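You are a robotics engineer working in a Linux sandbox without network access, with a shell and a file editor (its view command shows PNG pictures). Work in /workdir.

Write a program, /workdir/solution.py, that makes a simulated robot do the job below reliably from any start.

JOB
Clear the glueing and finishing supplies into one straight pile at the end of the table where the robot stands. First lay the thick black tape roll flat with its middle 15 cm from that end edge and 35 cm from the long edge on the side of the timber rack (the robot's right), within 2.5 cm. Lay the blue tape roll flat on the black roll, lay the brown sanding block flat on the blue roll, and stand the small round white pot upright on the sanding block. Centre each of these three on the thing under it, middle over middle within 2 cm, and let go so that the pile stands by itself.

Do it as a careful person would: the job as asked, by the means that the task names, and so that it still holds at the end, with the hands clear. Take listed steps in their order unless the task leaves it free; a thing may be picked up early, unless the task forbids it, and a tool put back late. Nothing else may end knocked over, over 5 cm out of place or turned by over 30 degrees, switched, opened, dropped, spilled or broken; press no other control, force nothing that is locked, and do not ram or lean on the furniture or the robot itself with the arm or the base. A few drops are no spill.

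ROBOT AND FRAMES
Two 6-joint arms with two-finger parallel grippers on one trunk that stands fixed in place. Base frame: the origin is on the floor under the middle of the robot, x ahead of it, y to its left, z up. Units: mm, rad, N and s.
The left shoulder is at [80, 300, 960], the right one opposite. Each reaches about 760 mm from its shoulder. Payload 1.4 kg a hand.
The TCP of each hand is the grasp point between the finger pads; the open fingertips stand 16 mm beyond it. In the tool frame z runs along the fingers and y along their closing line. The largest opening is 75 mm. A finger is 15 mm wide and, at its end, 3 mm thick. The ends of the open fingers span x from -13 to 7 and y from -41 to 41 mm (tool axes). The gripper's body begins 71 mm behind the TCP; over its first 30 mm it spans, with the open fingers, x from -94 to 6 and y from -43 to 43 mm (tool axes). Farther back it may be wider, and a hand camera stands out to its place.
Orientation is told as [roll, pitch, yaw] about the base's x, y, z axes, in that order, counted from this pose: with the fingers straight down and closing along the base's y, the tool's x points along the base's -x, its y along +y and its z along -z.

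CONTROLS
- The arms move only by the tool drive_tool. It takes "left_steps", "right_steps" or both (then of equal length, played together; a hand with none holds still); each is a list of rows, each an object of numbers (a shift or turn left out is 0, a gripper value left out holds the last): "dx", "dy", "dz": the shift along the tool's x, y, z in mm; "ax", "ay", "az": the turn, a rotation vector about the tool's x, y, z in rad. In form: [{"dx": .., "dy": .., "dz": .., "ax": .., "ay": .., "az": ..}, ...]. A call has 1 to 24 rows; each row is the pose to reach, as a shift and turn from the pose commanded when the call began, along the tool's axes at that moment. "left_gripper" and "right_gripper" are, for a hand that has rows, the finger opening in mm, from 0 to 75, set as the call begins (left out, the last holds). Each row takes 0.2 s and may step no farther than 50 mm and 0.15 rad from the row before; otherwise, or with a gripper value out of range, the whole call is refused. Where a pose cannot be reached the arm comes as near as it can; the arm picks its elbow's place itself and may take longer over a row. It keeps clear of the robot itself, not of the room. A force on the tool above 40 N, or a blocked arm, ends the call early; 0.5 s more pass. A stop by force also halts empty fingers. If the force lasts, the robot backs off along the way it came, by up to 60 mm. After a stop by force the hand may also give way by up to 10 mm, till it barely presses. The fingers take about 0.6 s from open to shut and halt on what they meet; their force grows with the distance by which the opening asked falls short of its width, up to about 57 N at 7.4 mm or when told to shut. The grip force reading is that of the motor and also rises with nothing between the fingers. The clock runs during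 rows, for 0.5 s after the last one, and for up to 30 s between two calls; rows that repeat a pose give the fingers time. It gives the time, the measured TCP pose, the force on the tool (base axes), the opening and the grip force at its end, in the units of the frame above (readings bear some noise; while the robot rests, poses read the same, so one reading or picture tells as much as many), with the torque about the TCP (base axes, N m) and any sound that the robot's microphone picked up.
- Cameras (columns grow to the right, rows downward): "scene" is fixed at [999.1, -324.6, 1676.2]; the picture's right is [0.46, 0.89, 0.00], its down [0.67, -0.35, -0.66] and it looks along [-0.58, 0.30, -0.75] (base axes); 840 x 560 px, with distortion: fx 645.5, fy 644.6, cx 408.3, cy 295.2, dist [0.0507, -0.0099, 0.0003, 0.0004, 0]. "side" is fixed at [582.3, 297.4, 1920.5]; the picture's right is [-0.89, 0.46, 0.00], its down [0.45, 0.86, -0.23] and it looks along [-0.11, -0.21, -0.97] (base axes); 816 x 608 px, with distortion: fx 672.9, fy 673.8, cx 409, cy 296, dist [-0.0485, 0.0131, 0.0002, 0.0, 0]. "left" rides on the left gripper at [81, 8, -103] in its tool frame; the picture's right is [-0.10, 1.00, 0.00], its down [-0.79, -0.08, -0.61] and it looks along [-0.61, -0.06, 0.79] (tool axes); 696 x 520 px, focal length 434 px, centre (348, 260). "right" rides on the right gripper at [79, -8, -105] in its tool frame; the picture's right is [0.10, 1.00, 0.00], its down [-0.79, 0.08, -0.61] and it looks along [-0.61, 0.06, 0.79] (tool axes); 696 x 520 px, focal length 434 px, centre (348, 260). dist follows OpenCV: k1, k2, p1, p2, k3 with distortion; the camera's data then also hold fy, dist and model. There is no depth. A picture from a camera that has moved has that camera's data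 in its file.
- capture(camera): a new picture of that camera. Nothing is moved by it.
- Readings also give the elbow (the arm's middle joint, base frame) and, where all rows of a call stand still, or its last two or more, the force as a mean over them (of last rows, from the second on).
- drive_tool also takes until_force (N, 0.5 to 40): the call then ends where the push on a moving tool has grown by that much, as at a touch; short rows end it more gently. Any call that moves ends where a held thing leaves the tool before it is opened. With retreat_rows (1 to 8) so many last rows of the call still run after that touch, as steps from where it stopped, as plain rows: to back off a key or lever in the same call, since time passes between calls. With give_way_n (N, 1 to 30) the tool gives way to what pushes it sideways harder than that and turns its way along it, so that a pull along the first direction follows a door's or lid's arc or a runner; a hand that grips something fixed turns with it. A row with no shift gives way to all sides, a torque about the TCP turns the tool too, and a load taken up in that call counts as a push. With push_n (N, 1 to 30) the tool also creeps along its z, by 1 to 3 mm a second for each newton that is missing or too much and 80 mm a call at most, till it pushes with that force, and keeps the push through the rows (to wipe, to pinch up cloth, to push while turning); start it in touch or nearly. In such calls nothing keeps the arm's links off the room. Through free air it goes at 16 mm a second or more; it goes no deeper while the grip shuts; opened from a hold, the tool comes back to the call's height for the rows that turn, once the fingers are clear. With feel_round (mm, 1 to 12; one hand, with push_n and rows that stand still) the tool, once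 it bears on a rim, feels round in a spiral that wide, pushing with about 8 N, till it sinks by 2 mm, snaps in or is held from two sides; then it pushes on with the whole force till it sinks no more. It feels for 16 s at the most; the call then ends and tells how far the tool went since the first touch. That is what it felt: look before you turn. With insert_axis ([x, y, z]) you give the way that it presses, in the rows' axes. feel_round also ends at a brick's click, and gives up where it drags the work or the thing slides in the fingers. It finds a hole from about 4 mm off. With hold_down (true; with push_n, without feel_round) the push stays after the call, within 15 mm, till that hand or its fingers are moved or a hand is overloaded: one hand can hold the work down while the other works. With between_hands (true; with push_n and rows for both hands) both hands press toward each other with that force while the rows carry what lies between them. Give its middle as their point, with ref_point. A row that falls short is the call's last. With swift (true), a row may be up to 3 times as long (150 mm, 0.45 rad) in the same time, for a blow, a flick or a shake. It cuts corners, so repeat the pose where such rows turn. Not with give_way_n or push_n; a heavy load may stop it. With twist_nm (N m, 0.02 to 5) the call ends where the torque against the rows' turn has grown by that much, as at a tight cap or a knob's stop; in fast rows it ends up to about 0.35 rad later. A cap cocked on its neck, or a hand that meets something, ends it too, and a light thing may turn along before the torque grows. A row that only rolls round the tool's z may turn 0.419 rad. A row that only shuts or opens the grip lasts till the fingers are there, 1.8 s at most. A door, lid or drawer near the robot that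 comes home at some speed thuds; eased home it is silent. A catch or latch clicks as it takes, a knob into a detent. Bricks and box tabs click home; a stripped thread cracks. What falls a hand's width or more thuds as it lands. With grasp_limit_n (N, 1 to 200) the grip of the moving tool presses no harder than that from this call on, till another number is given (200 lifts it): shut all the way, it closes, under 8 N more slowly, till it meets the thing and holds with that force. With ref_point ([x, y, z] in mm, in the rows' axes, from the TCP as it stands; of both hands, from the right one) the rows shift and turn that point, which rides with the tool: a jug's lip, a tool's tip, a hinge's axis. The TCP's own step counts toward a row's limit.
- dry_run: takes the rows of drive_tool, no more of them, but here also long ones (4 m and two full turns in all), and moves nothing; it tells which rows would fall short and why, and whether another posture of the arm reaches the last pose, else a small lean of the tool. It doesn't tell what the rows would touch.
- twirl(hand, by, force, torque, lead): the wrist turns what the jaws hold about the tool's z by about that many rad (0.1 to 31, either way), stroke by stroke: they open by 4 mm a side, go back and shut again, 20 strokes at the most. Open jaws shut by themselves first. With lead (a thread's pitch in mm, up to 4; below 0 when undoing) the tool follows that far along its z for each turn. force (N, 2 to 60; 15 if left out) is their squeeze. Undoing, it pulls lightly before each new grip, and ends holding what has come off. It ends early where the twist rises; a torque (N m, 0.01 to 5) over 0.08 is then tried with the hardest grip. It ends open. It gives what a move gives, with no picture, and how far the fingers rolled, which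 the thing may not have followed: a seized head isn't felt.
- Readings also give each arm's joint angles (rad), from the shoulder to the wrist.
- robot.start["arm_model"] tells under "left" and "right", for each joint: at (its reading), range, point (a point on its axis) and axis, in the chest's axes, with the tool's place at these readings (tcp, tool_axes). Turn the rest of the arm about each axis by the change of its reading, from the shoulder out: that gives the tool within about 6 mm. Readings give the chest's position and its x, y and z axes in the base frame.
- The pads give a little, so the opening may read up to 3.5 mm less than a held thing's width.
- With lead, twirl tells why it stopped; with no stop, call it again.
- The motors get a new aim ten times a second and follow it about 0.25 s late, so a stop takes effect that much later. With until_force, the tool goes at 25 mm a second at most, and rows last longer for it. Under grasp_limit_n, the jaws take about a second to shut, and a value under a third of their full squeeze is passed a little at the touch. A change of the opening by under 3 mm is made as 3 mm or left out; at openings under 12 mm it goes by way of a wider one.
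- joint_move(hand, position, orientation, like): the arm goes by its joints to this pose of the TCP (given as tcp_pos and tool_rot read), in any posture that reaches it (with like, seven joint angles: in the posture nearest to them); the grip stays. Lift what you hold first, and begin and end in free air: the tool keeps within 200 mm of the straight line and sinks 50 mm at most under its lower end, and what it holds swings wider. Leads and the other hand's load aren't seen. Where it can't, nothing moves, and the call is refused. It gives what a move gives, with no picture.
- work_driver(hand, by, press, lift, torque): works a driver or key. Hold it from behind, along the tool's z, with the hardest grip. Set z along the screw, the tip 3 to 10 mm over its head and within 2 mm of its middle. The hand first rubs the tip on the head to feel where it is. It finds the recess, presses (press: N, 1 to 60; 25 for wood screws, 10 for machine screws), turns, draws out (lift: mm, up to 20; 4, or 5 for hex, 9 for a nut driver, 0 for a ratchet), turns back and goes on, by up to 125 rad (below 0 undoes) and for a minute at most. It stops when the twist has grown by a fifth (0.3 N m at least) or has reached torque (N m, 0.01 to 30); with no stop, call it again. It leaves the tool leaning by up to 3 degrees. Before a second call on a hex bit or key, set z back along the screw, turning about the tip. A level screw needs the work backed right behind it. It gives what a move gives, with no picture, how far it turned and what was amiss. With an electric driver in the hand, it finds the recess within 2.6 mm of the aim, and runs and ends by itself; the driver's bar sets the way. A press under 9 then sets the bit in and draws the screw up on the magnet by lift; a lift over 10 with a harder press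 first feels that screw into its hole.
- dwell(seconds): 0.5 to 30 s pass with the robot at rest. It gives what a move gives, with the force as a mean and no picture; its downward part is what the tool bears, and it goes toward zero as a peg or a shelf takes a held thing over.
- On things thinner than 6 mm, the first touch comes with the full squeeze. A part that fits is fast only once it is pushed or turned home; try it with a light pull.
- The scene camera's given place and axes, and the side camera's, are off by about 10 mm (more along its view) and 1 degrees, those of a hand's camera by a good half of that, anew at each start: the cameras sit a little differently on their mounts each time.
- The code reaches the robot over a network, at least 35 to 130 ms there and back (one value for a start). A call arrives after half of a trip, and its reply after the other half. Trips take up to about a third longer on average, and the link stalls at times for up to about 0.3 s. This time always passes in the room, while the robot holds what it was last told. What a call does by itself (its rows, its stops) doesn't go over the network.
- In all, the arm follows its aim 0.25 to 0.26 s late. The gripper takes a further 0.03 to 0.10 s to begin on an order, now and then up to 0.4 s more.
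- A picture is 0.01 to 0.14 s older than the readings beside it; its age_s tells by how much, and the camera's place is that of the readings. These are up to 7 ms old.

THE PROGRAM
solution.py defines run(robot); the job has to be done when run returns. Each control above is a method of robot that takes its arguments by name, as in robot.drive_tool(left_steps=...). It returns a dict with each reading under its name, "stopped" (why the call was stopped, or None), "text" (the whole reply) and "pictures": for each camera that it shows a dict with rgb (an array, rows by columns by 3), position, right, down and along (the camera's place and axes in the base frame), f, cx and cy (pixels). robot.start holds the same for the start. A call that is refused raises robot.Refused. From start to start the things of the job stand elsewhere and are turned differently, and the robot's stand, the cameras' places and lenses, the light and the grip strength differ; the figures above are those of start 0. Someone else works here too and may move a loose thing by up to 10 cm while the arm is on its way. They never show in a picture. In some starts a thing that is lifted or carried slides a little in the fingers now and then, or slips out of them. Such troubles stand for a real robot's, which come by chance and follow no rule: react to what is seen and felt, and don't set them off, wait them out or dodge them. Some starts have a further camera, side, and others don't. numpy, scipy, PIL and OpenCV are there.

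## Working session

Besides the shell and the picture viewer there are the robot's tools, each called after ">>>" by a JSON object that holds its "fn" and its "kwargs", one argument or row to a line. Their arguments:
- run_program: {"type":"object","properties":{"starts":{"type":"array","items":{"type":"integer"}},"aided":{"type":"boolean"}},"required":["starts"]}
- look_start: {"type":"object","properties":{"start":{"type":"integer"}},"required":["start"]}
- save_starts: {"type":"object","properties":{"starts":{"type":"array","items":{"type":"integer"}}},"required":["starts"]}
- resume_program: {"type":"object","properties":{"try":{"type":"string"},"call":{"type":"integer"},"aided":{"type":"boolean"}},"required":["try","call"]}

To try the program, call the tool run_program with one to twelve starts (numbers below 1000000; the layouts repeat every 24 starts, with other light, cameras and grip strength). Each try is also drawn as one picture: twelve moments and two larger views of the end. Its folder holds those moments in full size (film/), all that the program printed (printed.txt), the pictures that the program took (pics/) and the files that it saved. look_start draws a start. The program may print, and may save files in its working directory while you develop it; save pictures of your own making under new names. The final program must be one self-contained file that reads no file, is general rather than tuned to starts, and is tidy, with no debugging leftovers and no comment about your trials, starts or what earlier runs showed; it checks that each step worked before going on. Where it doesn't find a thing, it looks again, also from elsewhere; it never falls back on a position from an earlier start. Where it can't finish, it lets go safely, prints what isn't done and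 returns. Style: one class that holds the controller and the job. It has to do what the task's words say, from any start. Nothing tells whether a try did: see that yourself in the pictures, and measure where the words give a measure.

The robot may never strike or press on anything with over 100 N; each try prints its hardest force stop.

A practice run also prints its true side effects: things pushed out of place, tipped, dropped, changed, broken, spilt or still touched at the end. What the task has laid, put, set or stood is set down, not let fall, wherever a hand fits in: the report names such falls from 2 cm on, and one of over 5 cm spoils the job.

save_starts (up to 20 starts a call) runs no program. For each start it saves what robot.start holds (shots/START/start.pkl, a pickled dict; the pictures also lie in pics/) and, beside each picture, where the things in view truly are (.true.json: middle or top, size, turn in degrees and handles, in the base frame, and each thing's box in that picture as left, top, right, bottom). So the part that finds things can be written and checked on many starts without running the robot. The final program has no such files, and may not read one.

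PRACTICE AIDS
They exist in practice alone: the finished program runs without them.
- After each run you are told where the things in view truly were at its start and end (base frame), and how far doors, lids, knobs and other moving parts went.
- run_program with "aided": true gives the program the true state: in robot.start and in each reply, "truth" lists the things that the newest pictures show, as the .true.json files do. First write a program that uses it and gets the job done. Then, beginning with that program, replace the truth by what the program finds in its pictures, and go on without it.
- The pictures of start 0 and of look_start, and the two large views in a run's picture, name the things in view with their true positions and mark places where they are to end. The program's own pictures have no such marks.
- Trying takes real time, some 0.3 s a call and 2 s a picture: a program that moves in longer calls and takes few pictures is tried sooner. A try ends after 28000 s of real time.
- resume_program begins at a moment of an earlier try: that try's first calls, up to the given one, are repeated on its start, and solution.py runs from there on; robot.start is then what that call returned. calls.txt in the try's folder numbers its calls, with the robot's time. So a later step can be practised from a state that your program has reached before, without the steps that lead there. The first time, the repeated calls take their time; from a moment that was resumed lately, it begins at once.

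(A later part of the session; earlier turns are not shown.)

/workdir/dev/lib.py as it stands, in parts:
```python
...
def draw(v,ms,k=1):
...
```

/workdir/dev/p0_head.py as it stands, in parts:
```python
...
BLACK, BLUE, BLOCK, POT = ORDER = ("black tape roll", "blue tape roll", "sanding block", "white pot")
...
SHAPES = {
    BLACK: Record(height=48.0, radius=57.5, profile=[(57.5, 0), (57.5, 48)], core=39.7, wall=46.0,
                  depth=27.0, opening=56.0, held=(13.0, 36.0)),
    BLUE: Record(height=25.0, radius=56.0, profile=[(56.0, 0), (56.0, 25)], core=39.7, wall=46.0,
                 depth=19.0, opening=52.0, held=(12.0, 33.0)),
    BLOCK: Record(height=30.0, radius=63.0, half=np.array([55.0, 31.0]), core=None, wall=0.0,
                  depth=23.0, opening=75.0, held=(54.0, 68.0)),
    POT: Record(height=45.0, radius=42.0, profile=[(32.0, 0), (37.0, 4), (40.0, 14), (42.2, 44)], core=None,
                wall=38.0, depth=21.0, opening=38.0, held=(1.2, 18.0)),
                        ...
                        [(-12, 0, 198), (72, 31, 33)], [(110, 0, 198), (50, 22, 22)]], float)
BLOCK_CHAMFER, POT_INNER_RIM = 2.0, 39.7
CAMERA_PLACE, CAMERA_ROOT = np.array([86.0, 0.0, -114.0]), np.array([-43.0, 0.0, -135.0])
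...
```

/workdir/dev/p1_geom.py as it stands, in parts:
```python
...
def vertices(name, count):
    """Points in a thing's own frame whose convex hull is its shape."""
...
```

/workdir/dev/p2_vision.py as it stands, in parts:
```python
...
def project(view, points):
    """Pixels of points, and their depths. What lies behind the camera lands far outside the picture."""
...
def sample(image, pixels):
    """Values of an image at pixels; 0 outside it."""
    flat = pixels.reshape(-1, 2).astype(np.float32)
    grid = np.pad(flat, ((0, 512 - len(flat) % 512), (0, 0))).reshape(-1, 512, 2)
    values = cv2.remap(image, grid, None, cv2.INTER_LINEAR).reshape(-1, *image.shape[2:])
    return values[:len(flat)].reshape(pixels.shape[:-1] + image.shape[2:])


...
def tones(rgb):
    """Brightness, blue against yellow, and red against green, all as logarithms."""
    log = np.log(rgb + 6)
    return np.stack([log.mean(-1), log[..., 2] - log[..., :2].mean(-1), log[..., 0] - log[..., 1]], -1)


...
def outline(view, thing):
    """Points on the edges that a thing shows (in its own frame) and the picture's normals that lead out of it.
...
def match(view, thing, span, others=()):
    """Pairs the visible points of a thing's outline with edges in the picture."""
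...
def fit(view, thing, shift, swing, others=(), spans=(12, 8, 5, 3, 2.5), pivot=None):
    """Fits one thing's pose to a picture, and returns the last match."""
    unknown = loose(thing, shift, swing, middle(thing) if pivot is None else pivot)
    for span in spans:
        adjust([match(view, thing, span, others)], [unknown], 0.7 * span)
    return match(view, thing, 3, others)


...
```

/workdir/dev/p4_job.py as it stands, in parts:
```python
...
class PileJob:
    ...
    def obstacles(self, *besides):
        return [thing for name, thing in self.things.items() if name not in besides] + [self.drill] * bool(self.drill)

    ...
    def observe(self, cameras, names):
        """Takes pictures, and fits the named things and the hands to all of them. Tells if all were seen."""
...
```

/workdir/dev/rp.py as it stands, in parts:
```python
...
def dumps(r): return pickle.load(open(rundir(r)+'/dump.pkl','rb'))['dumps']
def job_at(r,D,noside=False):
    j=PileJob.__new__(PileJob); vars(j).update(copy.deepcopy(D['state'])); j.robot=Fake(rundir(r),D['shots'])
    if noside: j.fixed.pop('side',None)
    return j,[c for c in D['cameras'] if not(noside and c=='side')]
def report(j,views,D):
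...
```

View /tmp/a.png

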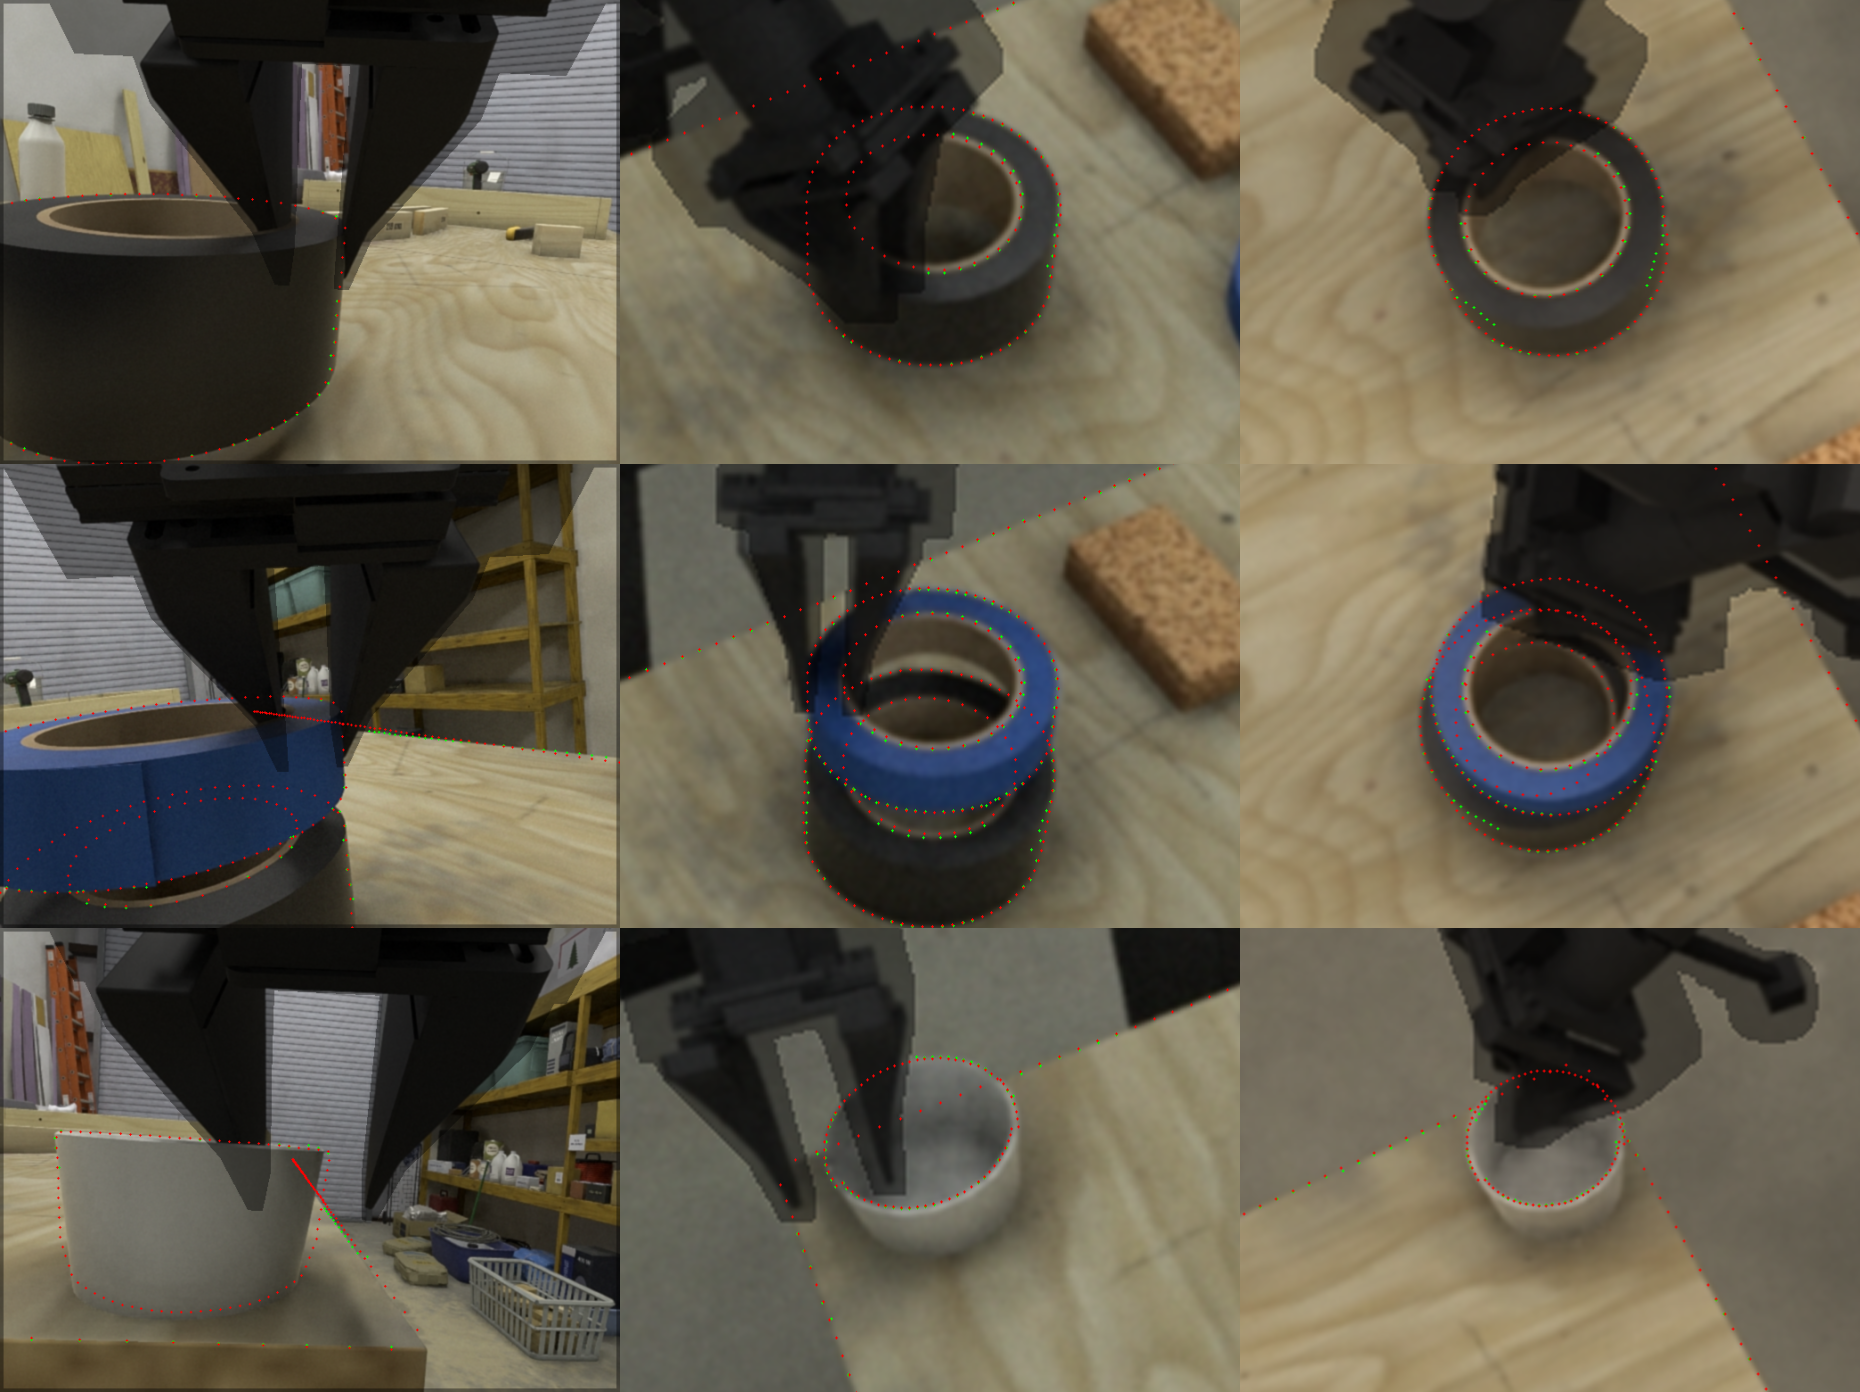

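```bash
cd /workdir/dev; cat > t6.py <<'E'
from rp import *
import lib
from scipy.optimize import least_squares
G=vertices.__globals__
DD=dumps(4)
def setp(n,x):
    if n==POT: SHAPES[POT].profile=[(x[0],0),(x[1],3),(x[2],22),(x[3],43),(x[3]-0.6,x[4])]
    else: SHAPES[BLOCK].half=np.array([x[0],x[1]]); SHAPES[BLOCK].height=x[2]; G['BLOCK_CHAMFER']=x[3]
tiles=[]
for n,ks,x0 in ((POT,[0,31,32,33,34,35,37,38],[34,36,39,41.7,45]),(BLOCK,[0,19,20,21,22,24,25,30],[55,31,30,2])):
    x=np.array(x0,float); VS=[]; setp(n,x)
    for k in ks:
        j,c=job_at(4,DD[k]); vs=j.observe(c,DD[k]['names'])
        for v in vs:
            if v.hand and match(v,j.things[n],3,j.obstacles()).seen>0.5: VS.append((v,copy.deepcopy(j.things[n]),j.obstacles()))
    for it in range(4):
        setp(n,x); M=[fit(v,t,10,(.03,.03,.1*(n==BLOCK)),o,(10,8,6)) for v,t,o in VS]; M=[match(v,t,7,o) for v,t,o in VS]
        def f(x):
            setp(n,x); r=[]
            for m in M:
                keep=np.hypot(*m.points[:,:2].T).round(1)!=39.7
                P=m.thing.position+vertices(n,72)@m.thing.axes.T; px,dp=project(m.view,P)
                e=((px@m.normals.T).max(0)-(m.edges*m.normals).sum(1))[keep]
                Q=(m.thing.position+m.points@m.thing.axes.T)[keep]; p0=project(m.view,Q)[0]
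                J=np.stack([((project(m.view,Q+.01*s)[0]-p0)*m.normals[keep]).sum(1) for s in np.eye(3)],1)
                r.append((e-J@np.linalg.lstsq(J,e,rcond=None)[0])*dp.mean()/434)
            return np.r_[np.concatenate(r),(x[3]-41.7)*5 if n==POT else (x[0]-55)*5]
        R=least_squares(f,x,loss='soft_l1',f_scale=.4,diff_step=1e-2,max_nfev=10); x=R.x; print(n,np.round(x,2),np.median(abs(R.fun)).round(2),[round(match(v,t,3,o).support,2) for v,t,o in VS])
    setp(n,x)
    for v,t,o in VS[-6:]: tiles.append(cv2.resize(draw(v,[match(v,t,5,o)]),(520,390),interpolation=cv2.INTER_AREA)[::-1,::-1])
cv2.imwrite('/tmp/a.png',np.vstack([np.hstack(tiles[i:i+3]) for i in range(0,12,3)]))
E
python3 t6.py
```

```text
white pot [35.6 35.9 38.3 41.6 44.6] 0.13 [np.float64(0.97), np.float64(0.89), np.float64(0.57), np.float64(0.29), np.float64(0.64), np.float64(0.6), np.float64(0.48), np.float64(0.52)]
white pot [35.6 35.9 38.3 41.6 44.6] 0.1 [np.float64(0.97), np.float64(0.91), np.float64(0.54), np.float64(0.45), np.float64(0.96), np.float64(0.84), np.float64(0.73), np.float64(0.78)]
white pot [35.5 35.8 38.3 41.6 44.6] 0.1 [np.float64(0.99), np.float64(0.89), np.float64(0.55), np.float64(0.45), np.float64(0.96), np.float64(0.84), np.float64(0.73), np.float64(0.78)]
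white pot [35.5 35.8 38.3 41.6 44.6] 0.09 [np.float64(0.99), np.float64(0.89), np.float64(0.54), np.float64(0.45), np.float64(0.97), np.float64(0.84), np.float64(0.74), np.float64(0.78)]
sanding block [55.5 31.4 30.2  3.1] 0.19 [np.float64(1.0), np.float64(1.0), np.float64(0.94), np.float64(0.92), np.float64(0.74), np.float64(0.87), np.float64(0.87), np.float64(0.98)]
sanding block [55.4 31.3 29.7  3.1] 0.19 [np.float64(1.0), np.float64(1.0), np.float64(0.94), np.float64(0.94), np.float64(0.86), np.float64(0.9), np.float64(0.92), np.float64(0.93)]
sanding block [55.2 31.2 29.2  2.9] 0.18 [np.float64(1.0), np.float64(1.0), np.float64(0.98), np.float64(0.98), np.float64(0.93), np.float64(0.93), np.float64(0.93), np.float64(0.91)]
sanding block [55.1 31.2 29.1  2.9] 0.14 [np.float64(1.0), np.float64(1.0), np.float64(0.94), np.float64(0.9), np.float64(0.89), np.float64(0.88), np.float64(0.88), np.float64(0.98)]
```

View /tmp/a.png

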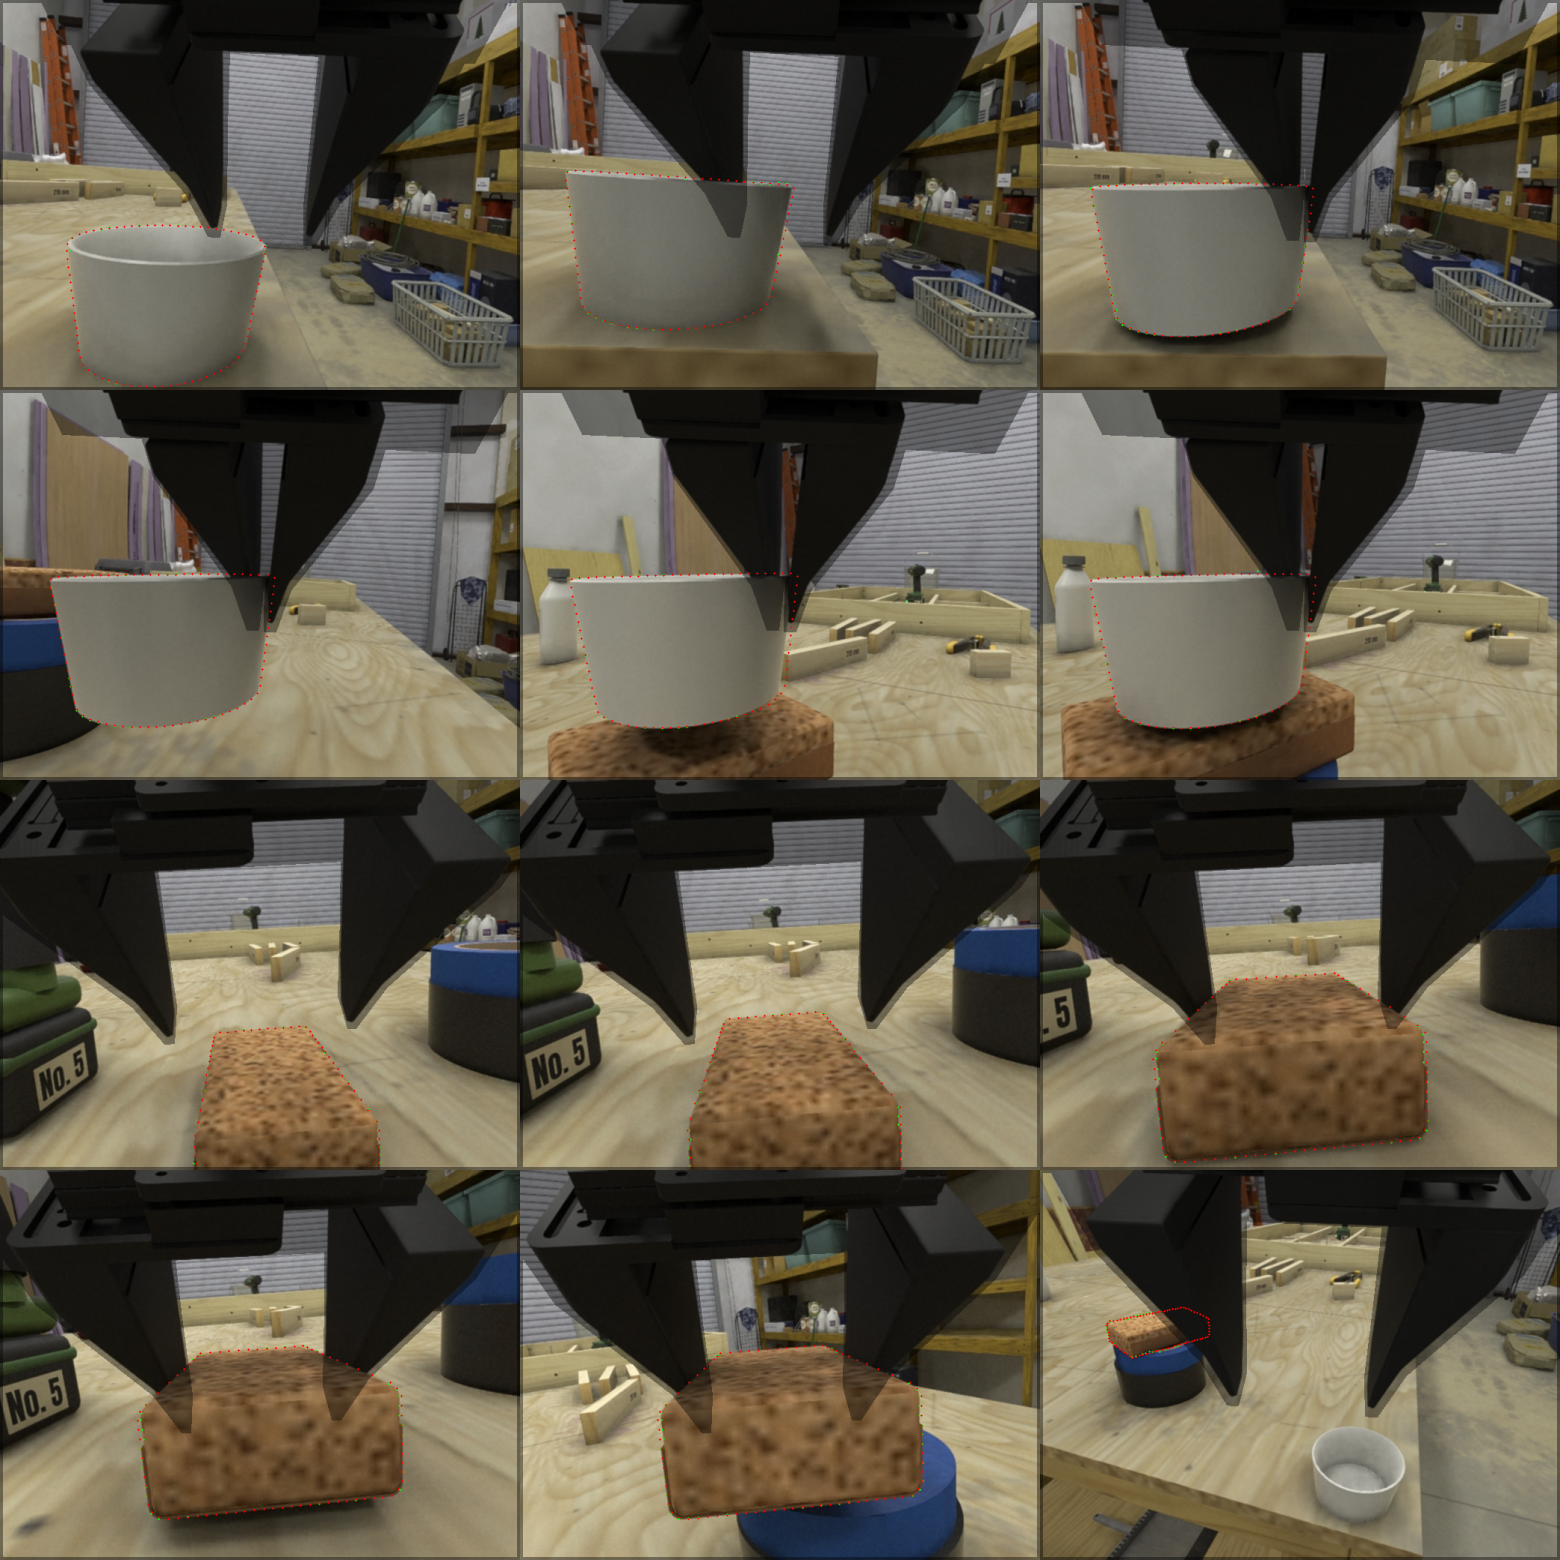

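```bash
cd /workdir/dev; sed -i 's/profile=\[(32.0, 0), (37.0, 4), (40.0, 14), (42.2, 44)\]/profile=[(35.3, 0), (36.0, 3), (41.8, 44.7)]/; s/BLOCK_CHAMFER, POT_INNER_RIM = 2.0/BLOCK_CHAMFER, POT_INNER_RIM = 3.0/' p0_head.py; cat > t7.py <<'E'
from rp import *
DD=dumps(4); np.set_printoptions(precision=2); tiles=[]
for k in (31,32,33,37):
    j,c=job_at(4,DD[k]); vs=j.observe(c,DD[k]['names']); print(report(j,vs,DD[k]))
    v=vs[0]; t=j.things[POT]; pts,nrm,rim=outline(v,t); px=project(v,t.position+pts@t.axes.T)[0]
    T=tones(v.rgb)-j.wood['right']
    for i in range(0,len(px),12): print('   ',px[i].astype(int),'in',sample(T.astype(np.float32),px[i]-3*nrm[i]),'out',sample(T.astype(np.float32),px[i]+3*nrm[i]))
    tiles.append(cv2.resize((v.like[POT]*255).astype(np.uint8),(460,344))[::-1,::-1])
cv2.imwrite('/tmp/a.png',np.hstack(tiles))
E
python3 t7.py
```

```text
r lean[-0.42  1.18  2.51] shift[ 2.62  0.87 -3.91]
    pot [ 449.82 -295.02  922.5 ] tilt [-0. -0.] ERR[ 2.82 -0.02 -0.5 ] true tilt 0 ri 0.94/1.00 sc 1.00/0.92 si 1.00/0.84
    [571 154] in [ 0.09  0.19 -0.05] out [-0.2  -0.07  0.01]
    [463 187] in [-0.08  0.19 -0.06] out [-0.07  0.02 -0.02]
    [348 168] in [-0.11  0.18 -0.06] out [-0.22 -0.04  0.01]
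    [564 147] in [ 0.04  0.19 -0.05] out [-0.2   0.16 -0.05]
    [465 113] in [-0.03  0.2  -0.06] out [-0.44  0.17 -0.06]
    [342 130] in [-0.24  0.17 -0.05] out [-0.26  0.17 -0.06]
r lean[-0.42  1.07  2.37] shift[ 2.83  0.79 -3.99]
    pot [ 449.83 -294.94  922.5 ] tilt [-0. -0.] ERR[ 2.83  0.06 -0.5 ] true tilt 0 ri 0.51/0.90 sc 1.00/0.88 si 1.00/0.76
    [603 199] in [ 0.16  0.18 -0.05] out [-0.05  0.03 -0.01]
    [483 218] in [ 0.03  0.19 -0.06] out [ 0.03  0.07 -0.02]
    [362 205] in [-0.07  0.19 -0.06] out [-0.15 -0.02  0.02]
    [358  98] in [-0.51  0.08 -0.04] out [-0.44  0.05 -0.02]
    [431  13] in [-0.83  0.11 -0.04] out [-0.95  0.01 -0.  ]
    [552  14] in [-0.58  0.13 -0.04] out [-0.61  0.05 -0.02]
    [596 117] in [-0.2   0.07 -0.03] out [-0.07  0.03 -0.01]
r lean[-0.83  1.38  2.16] shift[ 3.04  0.29 -3.68]
    pot [ 449.94 -294.76  922.5 ] tilt [-0. -0.] ERR[ 2.94  0.24 -0.5 ] true tilt 0 ri 0.49/0.91 sc 1.00/0.81 si 1.00/0.68
    [629 291] in [-0.06  0.14 -0.04] out [-0.18 -0.02  0.  ]
    [493 284] in [-0.25  0.19 -0.06] out [-0.23 -0.1   0.  ]
    [358 273] in [-0.68  0.17 -0.06] out [-0.34  0.28 -0.07]
    [352 164] in [-0.77  0.08 -0.03] out [-0.34  0.06 -0.01]
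    [443  84] in [-0.85  0.13 -0.03] out [-0.9  -0.03  0.02]
    [577  90] in [-0.64  0.12 -0.05] out [-0.59  0.03 -0.02]
    [624 204] in [-0.25  0.07 -0.02] out [-0.13 -0.04  0.01]
r lean[-2.08  1.01  1.69] shift[ 4.24 -0.16 -3.97]
    pot [ 546.73  -11.97 1046.47] tilt [0.43 3.07] ERR[ 1.73 -0.97  1.47] true tilt 2 ri 0.79/0.82 sc 0.94/0.47 si 1.00/0.64
    black [552.52  -3.76 924.  ] tilt [ 0. -0.] ERR[2.52 0.24 0.  ] true tilt 0 ri 0.00/0.00 sc 1.00/0.40 si 0.88/0.34
    blue [555.21  -4.79 960.5 ] tilt [ 0. -0.] ERR[3.21 0.21 0.5 ] true tilt 0 ri 0.00/0.00 sc 1.00/0.61 si 0.79/0.41
    block [556.8   -7.61 988.  ] tilt [0. 0.] ERR[ 2.8   0.39 -0.  ] true tilt 0 ri 0.93/0.19 sc 0.75/0.55 si 0.88/0.71
    [623 268] in [ 0.22  0.17 -0.05] out [-0.27 -0.26  0.02]
    [487 272] in [ 0.04  0.19 -0.06] out [-0.44  0.29  0.04]
    [350 274] in [-1.26  0.19 -0.05] out [-1.43  0.18 -0.03]
    [336 165] in [-0.52 -0.27  0.1 ] out [-0.3  -0.07  0.02]
    [421  79] in [-0.42  0.09 -0.02] out [-1.39 -0.27  0.16]
    [556  73] in [-0.22  0.13 -0.03] out [-0.5  -0.21  0.17]
    [611 183] in [-0.13  0.12 -0.04] out [-0.07  0.04 -0.01]
```

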